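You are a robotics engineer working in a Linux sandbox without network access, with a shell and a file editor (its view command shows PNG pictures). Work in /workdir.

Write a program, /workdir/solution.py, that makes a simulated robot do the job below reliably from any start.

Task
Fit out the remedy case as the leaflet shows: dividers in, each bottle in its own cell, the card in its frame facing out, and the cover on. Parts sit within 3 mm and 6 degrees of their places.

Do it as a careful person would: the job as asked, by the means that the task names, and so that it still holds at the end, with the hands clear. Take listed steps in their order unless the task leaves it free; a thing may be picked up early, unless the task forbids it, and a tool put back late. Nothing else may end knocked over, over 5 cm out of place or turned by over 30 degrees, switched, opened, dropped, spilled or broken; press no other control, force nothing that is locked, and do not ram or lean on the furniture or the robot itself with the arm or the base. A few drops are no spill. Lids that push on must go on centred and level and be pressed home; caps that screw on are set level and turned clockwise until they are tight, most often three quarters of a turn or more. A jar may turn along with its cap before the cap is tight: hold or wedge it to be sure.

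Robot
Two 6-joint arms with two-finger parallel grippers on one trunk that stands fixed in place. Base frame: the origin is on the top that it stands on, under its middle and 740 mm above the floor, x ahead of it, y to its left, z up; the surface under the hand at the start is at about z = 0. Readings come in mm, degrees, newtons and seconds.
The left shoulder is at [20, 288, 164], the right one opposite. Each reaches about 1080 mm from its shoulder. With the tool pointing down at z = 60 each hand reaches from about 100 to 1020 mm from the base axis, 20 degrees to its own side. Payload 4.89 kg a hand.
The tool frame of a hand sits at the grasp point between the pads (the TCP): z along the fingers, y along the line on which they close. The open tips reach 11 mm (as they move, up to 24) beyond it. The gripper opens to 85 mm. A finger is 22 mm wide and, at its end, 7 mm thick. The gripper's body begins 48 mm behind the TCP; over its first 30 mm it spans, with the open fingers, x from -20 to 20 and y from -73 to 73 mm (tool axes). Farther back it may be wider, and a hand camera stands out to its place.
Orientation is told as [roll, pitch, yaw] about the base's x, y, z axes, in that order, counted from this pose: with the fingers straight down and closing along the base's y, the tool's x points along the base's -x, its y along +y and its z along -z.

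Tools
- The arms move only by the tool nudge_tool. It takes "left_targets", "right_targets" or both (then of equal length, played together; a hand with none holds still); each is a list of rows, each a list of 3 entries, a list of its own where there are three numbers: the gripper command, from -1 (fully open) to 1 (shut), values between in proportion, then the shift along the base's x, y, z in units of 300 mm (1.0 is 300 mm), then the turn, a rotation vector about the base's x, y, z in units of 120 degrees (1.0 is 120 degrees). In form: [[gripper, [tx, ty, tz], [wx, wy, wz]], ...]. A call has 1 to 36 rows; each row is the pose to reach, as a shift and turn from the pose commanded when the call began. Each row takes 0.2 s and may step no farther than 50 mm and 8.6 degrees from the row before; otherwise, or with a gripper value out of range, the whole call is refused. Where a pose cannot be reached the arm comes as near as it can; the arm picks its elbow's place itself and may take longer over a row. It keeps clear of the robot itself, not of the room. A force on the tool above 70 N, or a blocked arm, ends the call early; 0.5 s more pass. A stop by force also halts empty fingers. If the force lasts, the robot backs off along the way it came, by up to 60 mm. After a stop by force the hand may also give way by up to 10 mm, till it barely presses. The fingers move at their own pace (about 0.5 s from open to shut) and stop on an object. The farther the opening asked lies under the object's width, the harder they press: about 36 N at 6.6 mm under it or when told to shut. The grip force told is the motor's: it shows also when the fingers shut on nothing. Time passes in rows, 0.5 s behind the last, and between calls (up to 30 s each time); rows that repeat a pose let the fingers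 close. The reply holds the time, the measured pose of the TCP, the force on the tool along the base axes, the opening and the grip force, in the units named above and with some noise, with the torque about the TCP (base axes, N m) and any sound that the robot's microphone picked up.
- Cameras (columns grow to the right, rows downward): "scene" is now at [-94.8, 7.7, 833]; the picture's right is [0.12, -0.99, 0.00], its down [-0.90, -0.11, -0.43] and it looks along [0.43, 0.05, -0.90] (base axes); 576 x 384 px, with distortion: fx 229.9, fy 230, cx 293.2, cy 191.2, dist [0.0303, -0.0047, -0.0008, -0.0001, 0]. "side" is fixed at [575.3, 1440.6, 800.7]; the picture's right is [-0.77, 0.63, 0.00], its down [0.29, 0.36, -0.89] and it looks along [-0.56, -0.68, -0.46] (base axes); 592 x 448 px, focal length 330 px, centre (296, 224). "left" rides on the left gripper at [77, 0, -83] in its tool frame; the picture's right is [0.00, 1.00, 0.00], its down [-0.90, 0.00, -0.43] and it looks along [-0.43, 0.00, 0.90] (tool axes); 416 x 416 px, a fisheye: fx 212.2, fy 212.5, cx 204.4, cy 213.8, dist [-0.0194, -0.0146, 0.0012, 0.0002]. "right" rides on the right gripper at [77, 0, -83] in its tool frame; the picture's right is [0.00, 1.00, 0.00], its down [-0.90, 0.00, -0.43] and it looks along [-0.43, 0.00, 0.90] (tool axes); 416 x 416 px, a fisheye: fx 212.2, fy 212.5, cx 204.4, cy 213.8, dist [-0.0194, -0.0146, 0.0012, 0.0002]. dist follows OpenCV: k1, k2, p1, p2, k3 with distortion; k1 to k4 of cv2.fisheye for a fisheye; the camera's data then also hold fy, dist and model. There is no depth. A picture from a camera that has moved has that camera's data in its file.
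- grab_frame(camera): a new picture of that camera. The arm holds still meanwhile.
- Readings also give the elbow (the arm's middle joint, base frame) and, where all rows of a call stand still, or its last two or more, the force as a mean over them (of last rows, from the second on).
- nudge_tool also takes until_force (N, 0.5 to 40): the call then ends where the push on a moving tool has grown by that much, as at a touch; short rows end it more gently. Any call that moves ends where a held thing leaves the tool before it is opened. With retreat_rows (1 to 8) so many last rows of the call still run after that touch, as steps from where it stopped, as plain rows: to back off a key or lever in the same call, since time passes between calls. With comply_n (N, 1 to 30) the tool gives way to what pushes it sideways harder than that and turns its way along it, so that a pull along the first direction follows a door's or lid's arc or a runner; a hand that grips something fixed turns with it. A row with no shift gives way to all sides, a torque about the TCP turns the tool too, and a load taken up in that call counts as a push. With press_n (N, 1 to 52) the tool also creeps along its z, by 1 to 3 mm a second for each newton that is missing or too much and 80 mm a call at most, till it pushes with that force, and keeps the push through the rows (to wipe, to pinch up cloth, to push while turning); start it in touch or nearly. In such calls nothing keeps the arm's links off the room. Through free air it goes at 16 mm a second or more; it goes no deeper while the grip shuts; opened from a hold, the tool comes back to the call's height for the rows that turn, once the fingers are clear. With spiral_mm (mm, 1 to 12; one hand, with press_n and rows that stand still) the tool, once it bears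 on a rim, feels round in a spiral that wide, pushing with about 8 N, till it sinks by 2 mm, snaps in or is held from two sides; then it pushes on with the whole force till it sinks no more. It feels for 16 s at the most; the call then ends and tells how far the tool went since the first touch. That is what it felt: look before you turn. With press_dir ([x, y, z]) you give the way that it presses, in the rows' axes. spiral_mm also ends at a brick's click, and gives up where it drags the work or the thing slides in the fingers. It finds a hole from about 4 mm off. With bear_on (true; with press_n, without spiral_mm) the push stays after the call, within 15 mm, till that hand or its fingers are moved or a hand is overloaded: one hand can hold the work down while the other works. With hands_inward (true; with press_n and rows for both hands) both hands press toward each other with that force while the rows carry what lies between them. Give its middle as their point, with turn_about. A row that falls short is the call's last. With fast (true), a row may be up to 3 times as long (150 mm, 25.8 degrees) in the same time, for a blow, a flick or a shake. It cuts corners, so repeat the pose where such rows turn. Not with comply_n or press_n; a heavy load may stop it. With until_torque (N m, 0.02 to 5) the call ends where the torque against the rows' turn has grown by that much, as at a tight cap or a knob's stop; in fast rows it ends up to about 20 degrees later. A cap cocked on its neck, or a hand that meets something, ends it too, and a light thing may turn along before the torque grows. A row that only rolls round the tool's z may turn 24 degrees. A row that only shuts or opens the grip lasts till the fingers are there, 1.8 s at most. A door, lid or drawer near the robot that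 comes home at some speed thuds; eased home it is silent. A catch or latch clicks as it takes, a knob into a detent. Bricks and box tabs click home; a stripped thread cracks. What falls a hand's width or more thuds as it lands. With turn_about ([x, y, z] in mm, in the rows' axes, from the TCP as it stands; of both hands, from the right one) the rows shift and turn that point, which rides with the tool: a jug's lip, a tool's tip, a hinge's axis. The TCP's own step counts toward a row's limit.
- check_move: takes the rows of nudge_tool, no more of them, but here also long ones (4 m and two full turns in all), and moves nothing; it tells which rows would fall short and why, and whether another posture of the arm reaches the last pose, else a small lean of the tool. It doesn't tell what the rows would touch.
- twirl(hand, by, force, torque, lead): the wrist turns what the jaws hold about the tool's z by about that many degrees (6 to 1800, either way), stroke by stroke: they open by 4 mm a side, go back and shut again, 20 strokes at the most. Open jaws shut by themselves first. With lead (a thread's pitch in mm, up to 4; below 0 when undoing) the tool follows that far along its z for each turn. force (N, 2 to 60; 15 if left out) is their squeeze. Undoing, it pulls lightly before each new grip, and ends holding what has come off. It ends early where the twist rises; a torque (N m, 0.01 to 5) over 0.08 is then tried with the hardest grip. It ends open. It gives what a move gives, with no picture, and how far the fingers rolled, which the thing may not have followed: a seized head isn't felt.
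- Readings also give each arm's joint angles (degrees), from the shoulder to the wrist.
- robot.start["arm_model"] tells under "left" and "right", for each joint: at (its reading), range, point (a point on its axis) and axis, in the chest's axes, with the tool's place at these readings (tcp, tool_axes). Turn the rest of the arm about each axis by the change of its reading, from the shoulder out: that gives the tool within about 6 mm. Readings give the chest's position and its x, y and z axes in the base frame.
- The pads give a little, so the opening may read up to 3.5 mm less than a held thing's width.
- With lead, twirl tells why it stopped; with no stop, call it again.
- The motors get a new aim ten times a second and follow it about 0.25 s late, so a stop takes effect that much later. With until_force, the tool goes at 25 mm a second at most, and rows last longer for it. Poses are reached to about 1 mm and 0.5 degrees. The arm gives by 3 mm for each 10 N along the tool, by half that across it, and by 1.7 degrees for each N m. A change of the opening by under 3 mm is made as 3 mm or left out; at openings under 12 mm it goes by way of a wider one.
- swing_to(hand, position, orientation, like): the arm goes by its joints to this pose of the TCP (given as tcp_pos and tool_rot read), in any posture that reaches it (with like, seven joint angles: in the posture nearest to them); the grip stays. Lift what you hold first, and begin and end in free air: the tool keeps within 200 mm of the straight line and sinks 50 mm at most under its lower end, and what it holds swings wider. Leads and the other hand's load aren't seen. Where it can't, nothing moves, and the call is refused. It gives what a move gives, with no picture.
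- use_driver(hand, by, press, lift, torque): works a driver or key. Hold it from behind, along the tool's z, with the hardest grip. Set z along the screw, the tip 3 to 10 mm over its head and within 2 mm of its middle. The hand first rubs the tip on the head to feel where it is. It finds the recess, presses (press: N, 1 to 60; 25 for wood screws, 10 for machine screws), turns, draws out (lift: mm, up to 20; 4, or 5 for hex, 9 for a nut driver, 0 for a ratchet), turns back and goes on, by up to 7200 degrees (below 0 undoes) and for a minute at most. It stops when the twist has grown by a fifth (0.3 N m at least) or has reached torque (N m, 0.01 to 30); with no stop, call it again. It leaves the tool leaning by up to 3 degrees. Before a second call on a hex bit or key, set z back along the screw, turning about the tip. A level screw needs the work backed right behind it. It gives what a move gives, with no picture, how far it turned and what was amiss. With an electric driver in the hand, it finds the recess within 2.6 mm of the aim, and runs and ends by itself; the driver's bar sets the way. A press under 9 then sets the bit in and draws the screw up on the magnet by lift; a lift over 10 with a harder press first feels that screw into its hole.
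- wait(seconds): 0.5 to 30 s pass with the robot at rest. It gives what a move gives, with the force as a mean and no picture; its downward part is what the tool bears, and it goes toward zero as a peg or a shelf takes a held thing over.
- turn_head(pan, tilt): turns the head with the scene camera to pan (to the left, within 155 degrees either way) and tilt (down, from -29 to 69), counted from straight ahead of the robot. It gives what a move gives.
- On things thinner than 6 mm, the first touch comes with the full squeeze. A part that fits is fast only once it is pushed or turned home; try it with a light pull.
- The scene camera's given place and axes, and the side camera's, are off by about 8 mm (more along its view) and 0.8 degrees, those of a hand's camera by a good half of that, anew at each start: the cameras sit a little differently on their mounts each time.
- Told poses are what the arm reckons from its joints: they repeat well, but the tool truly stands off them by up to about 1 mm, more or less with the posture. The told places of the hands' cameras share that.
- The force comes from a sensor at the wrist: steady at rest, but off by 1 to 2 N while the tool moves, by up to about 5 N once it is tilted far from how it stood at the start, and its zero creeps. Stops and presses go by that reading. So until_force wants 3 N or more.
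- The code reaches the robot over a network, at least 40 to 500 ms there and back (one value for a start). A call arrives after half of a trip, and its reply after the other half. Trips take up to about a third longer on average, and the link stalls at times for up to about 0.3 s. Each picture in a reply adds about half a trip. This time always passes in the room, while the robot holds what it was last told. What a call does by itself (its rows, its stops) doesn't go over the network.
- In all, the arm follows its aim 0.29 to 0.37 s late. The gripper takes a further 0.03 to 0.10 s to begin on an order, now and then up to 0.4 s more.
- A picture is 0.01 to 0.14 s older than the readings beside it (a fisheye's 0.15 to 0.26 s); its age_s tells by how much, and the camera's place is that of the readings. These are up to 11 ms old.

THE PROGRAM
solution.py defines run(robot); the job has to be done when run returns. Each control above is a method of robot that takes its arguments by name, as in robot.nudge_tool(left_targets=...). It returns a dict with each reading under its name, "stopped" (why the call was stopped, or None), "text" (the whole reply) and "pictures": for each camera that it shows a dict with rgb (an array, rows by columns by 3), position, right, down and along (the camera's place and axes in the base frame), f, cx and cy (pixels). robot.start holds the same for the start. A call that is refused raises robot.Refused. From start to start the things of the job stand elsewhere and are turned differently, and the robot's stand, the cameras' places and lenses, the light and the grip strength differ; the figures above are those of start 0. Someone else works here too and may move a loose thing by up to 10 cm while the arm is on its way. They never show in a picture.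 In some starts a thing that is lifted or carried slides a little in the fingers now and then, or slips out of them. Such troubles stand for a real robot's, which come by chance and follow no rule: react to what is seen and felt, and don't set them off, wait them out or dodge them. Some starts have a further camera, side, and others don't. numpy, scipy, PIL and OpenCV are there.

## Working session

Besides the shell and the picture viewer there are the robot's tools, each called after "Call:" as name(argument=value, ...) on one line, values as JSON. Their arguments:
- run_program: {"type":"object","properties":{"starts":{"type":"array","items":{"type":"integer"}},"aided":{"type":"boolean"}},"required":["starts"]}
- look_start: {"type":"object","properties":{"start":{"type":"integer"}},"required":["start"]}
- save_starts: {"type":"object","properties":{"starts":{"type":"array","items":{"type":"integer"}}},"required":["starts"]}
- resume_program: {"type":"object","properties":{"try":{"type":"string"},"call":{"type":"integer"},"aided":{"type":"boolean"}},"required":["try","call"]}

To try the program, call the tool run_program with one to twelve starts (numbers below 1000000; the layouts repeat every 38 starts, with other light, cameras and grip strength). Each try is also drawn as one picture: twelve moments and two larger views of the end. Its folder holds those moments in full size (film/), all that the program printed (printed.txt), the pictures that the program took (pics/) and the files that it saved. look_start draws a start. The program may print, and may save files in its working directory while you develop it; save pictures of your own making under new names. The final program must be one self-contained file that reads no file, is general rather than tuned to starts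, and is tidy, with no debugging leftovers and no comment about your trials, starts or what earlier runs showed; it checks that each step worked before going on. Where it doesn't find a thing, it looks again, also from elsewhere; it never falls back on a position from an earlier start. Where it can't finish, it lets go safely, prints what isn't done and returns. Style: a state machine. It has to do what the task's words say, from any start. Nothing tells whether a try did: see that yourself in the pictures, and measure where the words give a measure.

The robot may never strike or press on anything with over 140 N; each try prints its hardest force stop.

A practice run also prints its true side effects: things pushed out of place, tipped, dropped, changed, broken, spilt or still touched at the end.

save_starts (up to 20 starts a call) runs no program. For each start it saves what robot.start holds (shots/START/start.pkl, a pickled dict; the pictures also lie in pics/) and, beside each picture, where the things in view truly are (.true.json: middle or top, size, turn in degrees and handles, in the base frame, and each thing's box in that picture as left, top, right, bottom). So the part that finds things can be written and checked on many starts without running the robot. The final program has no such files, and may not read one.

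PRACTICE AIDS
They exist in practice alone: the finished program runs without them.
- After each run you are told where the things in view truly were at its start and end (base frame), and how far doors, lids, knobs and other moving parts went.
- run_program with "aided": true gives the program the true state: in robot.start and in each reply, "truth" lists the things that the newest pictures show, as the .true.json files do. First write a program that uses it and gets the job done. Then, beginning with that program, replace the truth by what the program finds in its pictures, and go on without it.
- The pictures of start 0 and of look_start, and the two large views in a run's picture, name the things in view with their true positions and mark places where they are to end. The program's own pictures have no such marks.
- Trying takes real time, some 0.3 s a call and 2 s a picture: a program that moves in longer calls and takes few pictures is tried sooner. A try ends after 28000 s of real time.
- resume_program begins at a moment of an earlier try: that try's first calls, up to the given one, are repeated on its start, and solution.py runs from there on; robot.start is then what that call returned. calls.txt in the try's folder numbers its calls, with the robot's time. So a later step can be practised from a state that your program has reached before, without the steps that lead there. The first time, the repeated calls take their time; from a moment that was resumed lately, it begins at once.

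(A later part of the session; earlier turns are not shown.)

```bash
cd /workdir; wc -l src/*; cat src/g_job.py
```

```text
  202 src/a_head.py
  143 src/b_parts.py
   41 src/c_gripper.py
  391 src/d_vision.py
  154 src/e_arm.py
  219 src/f_scene.py
  695 src/g_job.py
 1845 total
# ---------------------------------------------------------------- the job

TRAVEL_Z = 130.0                # hand and load stay above this on their way
CRUISE_Z = TRAVEL_Z + 30        # the height of an empty hand's TCP on its way
SAG = 40.0                      # how far a part may have slid down and still hang in the fingers
# Where the hand waits beside a part's place so that the camera sees past the part.
LOOKOUTS = {"divider": [(14, 0), (0, 0)], "cover": [(120, 0), (120, 50), (120, -50), (90, 0), (160, 0)]}
FINGER_GAP = {"divider": 17, "card": 14, "cover": 24}
BOTTLE_FINGER_GAP, LEAN_FINGER_GAP = 16, 17
# How far a part may sit off in the fingers, along and about its own axes.
HOLD_FREEDOM = {"divider": (4, 0.3, 0, 0, 0, 0.3), "card": (0.4, 0.3, 0, 0, 0, 0.3), "cover": (3, 3, 0, 0, 0, 2)}
BOTTLE_HOLD_FREEDOM = (4, 0.3, 0, 0, 0, 0)
PITCHES = (0, 10, 17, 24, 31, 38, 45, -10, -20, -30)
# A lying bottle is taken at a slant (yaw, pitch), so that the hand slants the other way to stand it up.
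# Where there is no room for that, it is taken from above and laid down elsewhere first.
LYING_GRIPS = ((0, -45), (0, -55), (180, 55), (0, -35), (0, -90), (180, 90), (0, -70))
LEAST_ROOM, AMPLE_ROOM, STAND_ROOM = 2.5, 10.0, 35.0
SHOULDER_ROOM = 230.0           # how far the hand at work stays from the middle of the idle shoulder
RACK_HOLD, RACK_OPENING, RACK_SHIFT = frame(0, 50, 28), 76, 40.0
MOST_TRIES = 12
MOST_OFFSET = 2.1               # a bottle that is farther from the middle of its cell is set again


class Step(Enum):
    SURVEY = auto()
    CHOOSE = auto()
    APPROACH = auto()
    SEARCH = auto()
    MAKE_ROOM = auto()
    GRASP = auto()
    CARRY = auto()
    INSERT = auto()
    RELEASE = auto()
    CHECK = auto()
    INSPECT = auto()
    SET_ASIDE = auto()
    RECOVER = auto()
    FINISH = auto()
    DONE = auto()


def hold_on(part, yaw, pitch):
    """The pose of a hand that holds a part, in the part's frame."""
    hold = frame(yaw=yaw, pitch=pitch) @ frame(z=tip_depth(part.width) - 7)
    return raised(hold, part.tips_z + 7 * np.cos(np.radians(pitch)) + 11 * abs(np.sin(np.radians(pitch))))


def opening_for(part):
    return round(part.width + FINGER_GAP.get(part.kind, BOTTLE_FINGER_GAP))


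def opening_to_take(part):
    return opening_for(part) + LEAN_FINGER_GAP * part.may_lean


def at_least(pose, z):
    return raised(pose, max(z - pose[2, 3], 0))


def lookouts(part, hand):
    return [shifted(hand, apply(frame(yaw=yaw_of(hand)), [*aside, 0])) for aside in LOOKOUTS.get(part.kind, [(0, 0)])]


def by_rows(stages):
    """The values for each row of a move; each stage gives its number of rows and the values at its end."""
    table = np.array(stages, float)
    marks = np.cumsum(table[:, 0])
    return np.array([np.interp(np.arange(marks[-1] + 1), marks, column) for column in table.T[1:]]).T


class Job:
    def __init__(self, robot):
        self.arms = [Arm(robot, "left"), Arm(robot, "right")]
        self.scene = Scene()
        self.arm = self.arms[0]     # the arm at work
        self.part = None            # the part that is being fitted
        self.hold = None            # the hand's pose in that part's frame
        self.goal = None            # where that part goes, in the case's frame
        self.is_direct = True       # whether it goes there without being stood somewhere else first
        self.holding = self.is_mapped = self.is_inspected = False
        self.surveys = 0

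    def run(self):
        step = Step.SURVEY
        while step is not Step.DONE:
            step = getattr(self, step.name.lower())()

    # ------------------------------------------------------------ moving about

    def other(self, arm):
        return self.arms[arm is self.arms[0]]

    def room(self, arm, pose, opening, but=None):
        """How far a hand at a pose, with its wrist, is from all things but one."""
        obstacles = self.scene.obstacles(but)
        room = clearance(WRIST_BODY, arm.wrist(pose), obstacles, AMPLE_ROOM) if tilt_of(pose) > 25 else AMPLE_ROOM
        return min(room, clearance(hand_body(round(opening)), pose, obstacles, AMPLE_ROOM))

    def is_passable(self, arm, pose, hold=None):
        """Whether an arm clears all things at a pose; with a hold, it has the part in its fingers."""
        part = None if hold is None else self.part
        shoulder = arm.shoulder(pose)
        if part:
            shoulders = [shoulder] + [self.other(arm).shoulder(self.other(arm).aim)] * self.holding
            obstacles = (self.scene.obstacles(part) + [(SHOULDER_SPACE, each) for each in shoulders]
                         + [(BASE_SPACE, frame(*each.base)) for each in self.arms])
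            if clearance(part.body, pose @ inv(hold), obstacles, AMPLE_ROOM) < LEAST_ROOM:
                return False
        return (arm.posture(pose)[0] > LEAST_REACH - 4
                and self.room(arm, pose, part.width if part else arm.width, part) >= LEAST_ROOM
                and clearance(SHOULDER_BODY, shoulder, self.scene.placed_parts(part), AMPLE_ROOM) > 0)

    def ways(self, arm, start, end, hold=None, bulges=(0, 60, -60, 130)):
        for bulge in bulges:
            way = arm.arc(start, end, bulge)
            if all(self.is_passable(arm, pose, hold) for pose in way):
                yield way
            if len(way) == 1:
                break

    def lead(self, arm, goal, beyond=()):
        """Leads a hand over everything to a pose, if it can go on from there to the poses beyond."""
        hold = self.hold if self.holding and arm is self.arm else None
        height = TRAVEL_Z + (24 if hold is None else hold[2, 3])
        is_near = gap_between(arm.aim, goal) < 12 and norm(turn_between(arm.aim, goal)) < 8
        start, end = (arm.aim, goal) if is_near else (at_least(arm.aim, height), at_least(goal, height))
        for way in self.ways(arm, start, end, hold):
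            keys = [start, *thinned(way, 16), goal]
            if arm.can_follow([*keys, *beyond]):
                return arm.follow([start, *way, goal])
            meets_other_arm = arm.meets_other_arm
            if beyond and arm.can_follow(keys):
                arm.meets_other_arm = meets_other_arm
                break
        return False

    def park(self, arm, places=(), enough=np.inf):
        """Lifts an arm out of the way, with its shoulder turned far enough from the places. True if it moved."""
        def distance(pose):
            middle = apply(arm.shoulder(pose), SHOULDER_MIDDLE)
            return min([enough] + [norm((middle - place)[:2]) for place in places])

        headings = [max(arm.side * arm.posture(arm.aim)[1], 0)] + [0, 45, 94, 130, 165] * self.is_mapped
        for pose in sorted(map(arm.parked, headings), key=distance, reverse=True):
            if gap_between(arm.aim, pose) < 15:
                return False
            if self.lead(arm, pose):
                return True
        return False

    def travel(self, arm, goal, beyond=()):
        """Leads a hand to a pose with the other arm out of its way."""
        poses = [goal, *beyond] + [arm.aim] * self.holding
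        places = [apply(pose, [0, 0, z]) for pose in poses for z in (0, WRIST_HEIGHT)]
        if self.holding:
            self.part.pose = arm.aim @ inv(self.hold)
        self.park(self.other(arm), places, SHOULDER_ROOM)
        self.arm, arm.meets_other_arm = arm, False
        if self.lead(arm, goal, beyond):
            return True
        may_be_in_way = arm.meets_other_arm or self.holding
        return may_be_in_way and self.park(self.other(arm), places) and self.lead(arm, goal, beyond)

    def snaps_from(self, arm, poses):
        return (arm.snap() for pose in poses if arm.reaches(pose) and self.travel(arm, pose))

    # ------------------------------------------------------------ getting to know the table

    def overview(self, arm, attempt):
        """Pictures of an arm's half of the table; each attempt takes them from other places."""
        near, far = (330, 110) if arm.side > 0 else (-280, -80)
        shift = (-50, 0, 50)[attempt % 3]
        return self.snaps_from(arm, [frame(330, near + shift, 330, pitch=10), frame(470, near + shift, 300),
                                     frame(470, far + shift, 300), frame(330, far + shift, 330, pitch=10)])

    def calibrate(self, arm):
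        """Learns how a camera sits on its hand from three sides of the case."""
        centre = self.scene.case[:2, 3]
        heading = arm.posture(frame(*centre))[1]
        poses = [frame(*centre, z, heading + turn) @ frame(60)
                 for turn, z in ((-100, 155), (0, 230), (100, 155), (50, 170), (-50, 170))]
        shots = list(itertools.islice(self.snaps_from(arm, poses), 3))
        if len(shots) < 2:
            return False
        views = [arm.view(shot) for shot in shots]
        fit = fit_model(views, [Solid(case_boxes())], self.scene.case, ON_TABLE, (10, 6, 3, 2, 2), (5, 5, 5, 1, 1, 1))
        if fit.quality < 0.8:
            self.scene.case = self.scene.fit_case(views).pose
            return False
        arm.mount = arm.mount @ fit.mount
        sides = [fit.pose, fit.pose @ frame(yaw=180)]
        self.scene.case = self.scene.fit_case([arm.view(shot) for shot in shots], sides, searches=(2,)).pose
        return True

    def survey(self):
        scene, shots = self.scene, []
        self.surveys += 1
        for arm in self.arms:
            own = list(self.overview(arm, self.surveys))
            arm.table_colour = np.median([picture["rgb"][40:220, 90:326] for picture, *_ in own], (0, 1, 2))
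            shots += [(arm, shot) for shot in own]
        views = [arm.view(shot) for arm, shot in shots]
        scene.leaflet = find_leaflet(views)
        scene.case = scene.fit_case(views).pose
        if not all(any(self.calibrate(arm) for _ in range(3)) for arm in self.arms[::-1]):
            return Step.SURVEY if self.surveys < 3 else Step.FINISH
        views = [arm.view(shot) for arm, shot in shots]
        scene.see_cover(views)
        scene.see_rack(views)
        scene.see_bottles(views, (STANDING,))
        self.is_mapped = True
        return Step.CHOOSE

    def search(self):
        """Looks over the whole table again."""
        scene = self.scene
        views = [arm.view(shot) for arm in self.arms for shot in self.overview(arm, self.part.tries + 1)]
        scene.see_case(views)
        if self.part.is_bottle:
            scene.see_bottles(views, (STANDING, LYING))
            if self.part.pose is None and self.part.origin is not None:
                scene.see_fallen(views, self.part)
            self.part.delays += self.part.pose is None and self.part.tries > 2
        elif self.part is scene.cover:
            scene.see_cover(views)
        elif self.part.in_rack is not None:
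            scene.see_rack(views)
        return Step.CHOOSE

    # ------------------------------------------------------------ taking a part

    def choose(self):
        """Takes the parts in their order; a bottle that is hemmed in or hidden waits until the others are gone."""
        waiting = [part for part in self.scene.parts if not part.fitted]
        if not waiting:
            return Step.FINISH
        bottles = itertools.takewhile(lambda part: part.is_bottle, waiting)
        self.part = min(bottles, key=lambda part: part.delays, default=waiting[0])
        if self.part is self.scene.card and not self.is_inspected:
            return Step.INSPECT
        self.part.tries += 1
        if self.part.tries > MOST_TRIES:
            return Step.FINISH
        return Step.SEARCH if self.part.pose is None else Step.APPROACH

    def last_pose(self, goal, hold):
        """The hand's pose as it lets the part go; the card has to sink the last bit by itself."""
        hand = self.scene.case @ goal @ hold
        return raised(hand, max(LINER_Z + 3 - tips_z(hand), 0)) if self.part is self.scene.card else hand

    def goals(self, arm, hold):
        """The part's possible poses in the case's frame, the best for this arm and hold first."""
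        part, rated = self.part, []
        for yaw in part.home_yaws:
            goal = part.home @ frame(yaw=yaw)
            hand = self.last_pose(goal, hold)
            if arm.reaches(hand, slack=3 * self.holding):
                room = self.room(arm, hand, opening_for(part) - 4, part)
                if room >= (0.3 if self.holding else 1.8):
                    turning = norm(turn_between(arm.aim, hand)) / 200 + abs(arm.posture(hand)[2]) / 100
                    rated.append((turning - room, goal))
        return [goal for _, goal in sorted(rated, key=lambda entry: entry[0])]

    def stands(self, arm, hold):
        """Poses on free and handy spots of the table at which the arm can stand a bottle, or else lay it."""
        part, obstacles = self.part, self.scene.obstacles(self.part)
        rest, holds = frame(), [hold]
        if tilt_of(hold) > 60:
            rest = frame(z=part.body.radii[0], pitch=90) @ frame(z=-45)
            holds.append(hold_on(part, *LYING_GRIPS[0]))

        def is_clear(pose):
            return clearance(part.body, pose, obstacles, STAND_ROOM) >= STAND_ROOM

        def is_handy(hand):
            return arm.reaches(hand) and self.room(arm, hand, opening_for(part), part) >= AMPLE_ROOM

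        places = grid_points(range(200, 440, 40), range(-280, 300, 40), (0,))
        for place in sorted(places, key=lambda place: norm(place - (340, arm.side * 200, 0))):
            if is_clear(frame(*place)):
                poses = sorted((frame(*place, yaw) @ rest for yaw in ANY_YAW),
                               key=lambda pose: abs(arm.posture(pose @ hold)[2]))
                yield from itertools.islice((pose for pose in poses[:12:2]
                                             if is_clear(pose) and all(is_handy(pose @ each) for each in holds)), 1)

    def endings(self, arm, hold):
        """The best two poses at which the hand can let the part go."""
        if self.is_direct:
            return [self.last_pose(goal, hold) for goal in self.goals(arm, hold)[:2]]
        return [pose @ hold for pose in itertools.islice(self.stands(arm, hold), 2)]

    def grips(self, arm):
        """The holds by which an arm can take the part and bring it on, the best first.

        Each comes with its cost and the hand's poses on the way.
        """
        part, queue = self.part, []
        pitches = (0,) if part is self.scene.cover else PITCHES
        options = LYING_GRIPS if is_lying(part.pose) else itertools.product(part.grip_yaws, pitches)
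        for index, (yaw, pitch) in enumerate(options):
            hold = hold_on(part, yaw, pitch)
            radius, _, twist = arm.posture(part.pose @ hold)
            if arm.reaches(part.pose @ hold):
                slant = index if is_lying(part.pose) else max(pitch / 8, -pitch / 4)
< truncated lines 313-390 >
...llow([at_least(self.arm.aim, CRUISE_Z)])

    def is_held(self):
        return self.arm.width > min(self.part.width / 3, 3)

    def is_gripped(self):
        """Whether the fingers are as far apart as the part is wide where they should hold it."""
        return abs(self.arm.width - self.part.width + 0.5) < (1.0 if self.part.width < 6 else 4)

    def grasp(self):
        arm, part = self.arm, self.part
        hand = part.pose @ self.hold
        above = raised(hand, apply(part.pose, part.body.edges[0])[:, 2].max() + 8 - tips_z(hand))
        is_above = arm.follow([raised(hand, arm.aim[2, 3] - hand[2, 3]), above], 25, 0)
        if is_above and arm.follow([hand], 5, until_force=6):
            arm.set_opening(0)
            if self.is_gripped():
                self.holding, part.origin = True, part.pose
                self.hold = inv(part.pose) @ shifted(hand, [0, 0, arm.pose[2, 3] - hand[2, 3]])
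                self.see_hold(arm.look(), may_have_slid=False)
                return Step.CARRY if self.is_direct else Step.SET_ASIDE
            arm.set_opening(opening_to_take(part))
        self.rise()
        if part.tries > 1:
            self.scene.doubt(part)
        return Step.CHOOSE

    def lift(self, extra=0):
        self.arm.follow([at_least(self.arm.aim, TRAVEL_Z + self.hold[2, 3] + extra)], step=15)

    # ------------------------------------------------------------ putting it in

    def see_hold(self, view, may_have_slid=True):
        """Measures how the part sits in the fingers, given how deep it sits."""
        part, hand = self.part, self.arm.pose
        freedom = HOLD_FREEDOM.get(part.kind, BOTTLE_HOLD_FREEDOM)
        fit = max((fit_model([view], part.looks, hand @ inv(self.hold), freedom, searches)
                   for searches in [(3, 2)] + [(18, 9, 4, 2)] * may_have_slid), key=lambda fit: fit.quality)
        if fit.quality > 0.3:
            self.hold = inv(fit.pose) @ hand
        part.pose = hand @ inv(self.hold)

    def hand_at(self, z, along=0.0, across=0.0, **turns):
        """The hand's pose that has the part over its place, with the middle of its foot at height z."""
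        return self.scene.case @ self.goal @ frame(along, across, z - self.goal[2, 3], **turns) @ self.hold

    def foot_z(self):
        return (self.arm.pose @ inv(self.hold))[2, 3]

    def hover(self):
        """Brings the part over its place in the case."""
        for goal in self.goals(self.arm, self.hold):
            self.goal = goal
            hand = self.hand_at(TRAVEL_Z)
            for lookout in lookouts(self.part, hand):
                if self.is_gripped() and self.travel(self.arm, lookout, [hand, self.last_pose(goal, self.hold)]):
                    return self.is_gripped()
        return False

    def carry(self):
        arm, scene = self.arm, self.scene
        self.lift()
        for _ in range(4):
            case = scene.case
            if not self.hover():
                break
            self.part.pose = arm.pose @ inv(self.hold)
            if not scene.see_case([arm.look()]):
                break
            if gap_between(case, scene.case) < 4:
                return Step.INSERT
        return Step.SET_ASIDE if self.is_held() else Step.RECOVER

    def insert(self):
        part = self.part
        seats = {"divider": self.seat_divider, "card": self.seat_card, "cover": self.seat_cover}
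        seated = seats.get(part.kind, self.seat_bottle)()
        if not self.is_held():
            return Step.RECOVER
        if seated:
            return Step.RELEASE
        part.tries += 1
        return Step.CARRY if part.kind in ("divider", "card") and part.tries <= MOST_TRIES else Step.SET_ASIDE

    def set_down(self, place, force):
        """Lowers the part from above to a pose until it meets something; gives how high above it that was."""
        hand = place @ self.hold
        self.arm.follow([raised(hand, self.arm.aim[2, 3] - hand[2, 3])])
        heights = np.r_[np.arange(self.arm.aim[2, 3] - hand[2, 3], 6, -5), np.arange(6, -6, -1.2)]
        self.arm.follow([raised(hand, height) for height in heights], until_force=force)
        return self.arm.pose[2, 3] - hand[2, 3]

    def seat_bottle(self):
        return -4.5 < self.set_down(self.scene.case @ self.goal, 3.5) < 22

    def gauge_hold(self, rim_z):
        """Learns from the part's resting on a rim how far it has slid down in the fingers."""
        z = self.foot_z()
        if abs(z - rim_z) > 10 or not self.is_held():
            return False
        may_have_risen = self.part.kind == "divider" and self.part.tries > 1
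        resting = level(self.arm.pose @ inv(self.hold), rim_z if may_have_risen else min(rim_z, z + 1))
        self.hold = inv(resting) @ self.arm.pose
        return True

    def rest_on_rim(self, rim_z, offsets, force):
        """Sets a flat part down on the case's rim beside its place, to learn how deep it sits in the fingers.

        A firm push also sets it level. Then the part and the case are measured again.
        """
        arm = self.arm
        for across in sorted(offsets, key=abs):
            above = self.hand_at(LINER_Z + 14, across=across)
            if self.is_passable(arm, above, self.hold) and arm.can_follow([above, raised(above, -20)]):
                break
        else:
            return False
        arm.follow([raised(above, 25), above])
        arm.follow([self.hand_at(rim_z - 12, across=across)], 1.5, until_force=force)
        if not self.gauge_hold(rim_z):
            return False
        arm.follow([self.hand_at(LINER_Z + 5, across=across), self.hand_at(LINER_Z + 5)], 20, 2)
        view = arm.look()
        self.see_hold(view)
        return self.scene.see_case([view])

    def feel_for(self, top_z, depth, shifts, force):
        """Tries the part at shifts (along, across) from its place until it goes below the rim at top_z."""
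        for shift in shifts:
            self.arm.follow([at_least(self.arm.aim, self.hand_at(top_z + 3)[2, 3]), self.hand_at(top_z + 3, *shift)])
            self.arm.follow([self.hand_at(top_z - depth - 2, *shift)], 1, until_force=force)
            if self.foot_z() < top_z - depth or not self.is_held():
                self.hold = frame(*shift) @ self.hold
                return True
        return False

    def seat_card(self):
        shifts = sorted(grid_points(np.arange(-5, 6) * 1.2, np.arange(-3, 4) * 0.55, (0,))[:, :2].tolist(),
                        key=lambda shift: np.hypot(shift[0] / 2.5, shift[1]))
        if not self.rest_on_rim(WALL_Z, [-71 - FRAME_Y], 3):
            return False
        if not self.feel_for(FRAME_TOP_Z, 3, shifts[:25 * self.part.tries], 3):
            return False
        last = self.last_pose(self.goal, self.hold)
        self.arm.follow([last], 1.5, until_force=7)
        return self.arm.pose[2, 3] < last[2, 3] + 3

    def sway_down(self, stages, side, sway, force):
        """Eases a flat part down between its guides, swaying across so that it drops into them.

        Each stage gives its rows, the heights of the part's two ends and its shift toward the first end,
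        which lies on the given side.
        """
        length = np.ptp(self.part.body.edges[0][:, 0])
        poses = [self.hand_at((first + second) / 2, side * along, sway * np.sin(row * np.pi / 4),
                              pitch=side * np.degrees((second - first) / length))
                 for row, (first, second, along) in enumerate(by_rows(stages))]
        self.arm.follow(poses[:1])
        return self.arm.follow(poses[1:], settle=2, until_force=force)

    def seat_divider(self):
        """Dips one end below the wall's top and pushes it against the wall, so that the other end clears."""
        rims = apply(inv(self.goal), [(87.8, 65.8, 0), (-87.8, -65.8, 0)])[:, 1]
        if not self.rest_on_rim(LINER_Z, rims, 14):
            return False
        free = self.arm.force[2]
        side, stroke = 1 if self.part.tries % 2 else -1, 1 if self.part.tries < 3 else 2
        stages = [(0, 50, 55, -1.5), (12, 46, 51, -1.5), (12, 42, 45.5, -1.5), (12, 36.5, 43, -1.5),
                  (4, 36, 43, 1.8), (16, 35, 35, 2.6)]
        if not self.sway_down(np.multiply(stages, (1, 1, 1, stroke)), side, 1.5, 8) or self.arm.force[2] - free > 1.4:
            return False
        self.scene.move_case(self.scene.case @ self.goal @ frame(side * (2.6 * stroke - 0.5)) @ inv(self.goal))
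        for sweep in (0, 1.2, -1.2):
            z = self.foot_z()
            search = [(4, z - 1, z - 1, -sweep), (12, z - 2, z - 2, sweep)] if sweep else []
            self.sway_down([(0, z + 1, z + 1, 0), *search, (24, FLOOR_Z - 6, FLOOR_Z - 6, 0)], side, 0.6, 14)
            if self.foot_z() < FLOOR_Z + 2 or not self.is_held():
                return True
        return False

    def seat_cover(self):
        """Hooks one corner of the cover over the liner, draws it tight and lets the other corners down."""
        arm = self.arm
        arm.follow([self.hand_at(TRAVEL_Z - 5)])
        arm.follow([self.hand_at(LINER_Z + 14)], 5, until_force=5)
        arm.follow([self.hand_at(LINER_Z + 12, yaw=2.5), self.hand_at(LINER_Z - 12, yaw=2.5)], 1.5, until_force=18)
        if not self.gauge_hold(LINER_Z):
            return False
        self.see_hold(arm.look())
        # Rows, height, the corner's dip, the shift toward that corner and the sway.
        stages = [(0, 57, 6, 2.5, 0), (8, 49, 6, 2.5, 0), (8, 49, 6, -2, 0.8), (24, 42.5, 0, -2, 1.2),
                  (4, 42, 0, -1, 0)]
        for side in (1, -1, 1, -1):
            poses = [self.hand_at(z, side * shift, side * shift, yaw=sway * np.sin(row * np.pi / 4),
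                                  pitch=side * np.degrees(dip / 180), roll=-side * np.degrees(dip / 136))
                     for row, (z, dip, shift, sway) in enumerate(by_rows(stages))]
            arm.follow([at_least(arm.aim, poses[0][2, 3]), poses[0]])
            arm.follow(poses[1:], until_force=15)
            arm.follow([raised(arm.aim, WALL_Z - 9 - self.foot_z())], 1, until_force=20)
            if self.foot_z() < WALL_Z + 1.5 or not self.is_held():
                return True
        return False

    def let_go(self):
        arm, part = self.arm, self.part
        arm.set_opening(opening_for(part) - 4)
        self.holding = False
        arm.follow([raised(arm.aim, 8), raised(arm.aim, 24), at_least(raised(arm.aim, 34), CRUISE_Z)])

    def release(self):
        part = self.part
        part.pose, part.in_rack = self.scene.case @ self.goal, None
        self.let_go()
        return Step.CHECK

    def set_aside(self):
        """Stands the part where it was taken from, or a bottle on a free spot; failing that, where it is."""
        arm, part = self.arm, self.part
        self.lift(SAG)
        places = itertools.chain([part.origin] * self.is_direct, self.stands(arm, self.hold) if part.is_bottle else [])
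        for place in itertools.islice(places, 12):
            hand = place @ self.hold
            if not self.is_held() or self.travel(arm, at_least(hand, arm.aim[2, 3]), [hand]):
                break
        else:
            place = raised(arm.pose @ inv(self.hold), part.origin[2, 3] - self.foot_z())
        if not self.is_held():
            return Step.RECOVER
        self.set_down(place, 4)
        part.pose = place
        self.let_go()
        return Step.SEARCH if self.is_direct else Step.CHOOSE

    def recover(self):
        """The part has slipped out of the fingers. If that was over its place, it may have fallen home."""
        arm, part = self.arm, self.part
        home = self.scene.case @ part.home
        is_over_home = covers(home, (arm.pose @ inv(self.hold))[:3, 3], 15, 15)
        self.holding, part.pose = False, home if is_over_home else None
        arm.set_opening(opening_for(part) - 4)
        self.rise()
        if is_over_home and part.kind == "divider":
            self.press_top(WALL_Z - 3, 12)
        return Step.CHECK if is_over_home else Step.CHOOSE

    # ------------------------------------------------------------ checking

    def press_top(self, z, force):
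        """Comes down on the part with shut fingers, no lower than z; gives the height that the tips reached."""
        arm = self.arm
        start = arm.aim
        arm.set_opening(0)
        arm.follow([raised(start, min(z + 18 - tips_z(start), 0))])
        arm.follow([raised(start, z - tips_z(start))], 1.5, until_force=force)
        reached = tips_z(arm.pose)
        arm.follow([raised(start, 10)])
        return reached

    def is_card_home(self):
        card, top = self.part, FRAME_FLOOR_Z + CARD_HEIGHT
        if self.press_top(top + 1.8, 5) > top + 3:
            return False
        poses = [level(card.pose, CRUISE_Z) @ frame(0, -out, 0, 90 + turn)
                 for out in (30, 70, 0) for turn in (0, 40, -40, 80, -80)]
        band = apply(card.home, grid_points(range(-20, 21, 4), (-1,), (35, 37, 39)))
        for arm in sorted(self.arms, key=lambda arm: arm is not self.arm):
            for view in map(arm.view, self.snaps_from(arm, poses)):
                self.scene.see_case([view])
                greenness, share = view.mean_over("is green", apply(self.scene.case, band))
                if share > 0.5:
                    card.pose = self.scene.case @ card.home @ frame(yaw=0 if greenness > 0.15 else 180)
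                    return greenness > 0.15
        return True

    def is_cover_home(self):
        top = WALL_Z + KNOB_TOP
        return abs(self.press_top(top - 8, 25) - top) < 2

    def check(self):
        part, scene = self.part, self.scene
        if part is scene.cover:
            part.fitted = self.is_cover_home()
        elif part is scene.card:
            part.fitted = self.is_card_home()
        else:
            view = self.arm.look()
            part.fitted = scene.see_case([view]) and scene.offset_in_case([view], part) < 4
        if part.fitted:
            part.in_rack = None
        self.is_inspected &= not part.is_bottle
        return Step.CHOOSE

    def inspect(self):
        """Measures all bottles from two sides, and takes up again those that are off."""
        arm, scene = self.arm, self.scene
        heading = arm.posture(scene.case)[1]
        poses = [frame(*scene.case[:2, 3], 190, heading + turn) @ frame(60) for turn in (90, -90, 0, 140, -140)]
        views = [arm.view(shot) for shot in itertools.islice(self.snaps_from(arm, poses), 2)]
        if views and scene.see_case(views):
            for part in scene.bottles:
                part.fitted = scene.offset_in_case(views, part) < (MOST_OFFSET if part.tries < 3 else 3)
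        self.is_inspected = True
        return Step.CHOOSE

    def finish(self):
        for arm in self.arms:
            self.park(arm)
        missing = [part.name for part in self.scene.parts if not part.fitted]
        print("Not done: " + ", ".join(missing) if missing else "The case is fitted out.")
        return Step.DONE


def run(robot):
    Job(robot).run()
```

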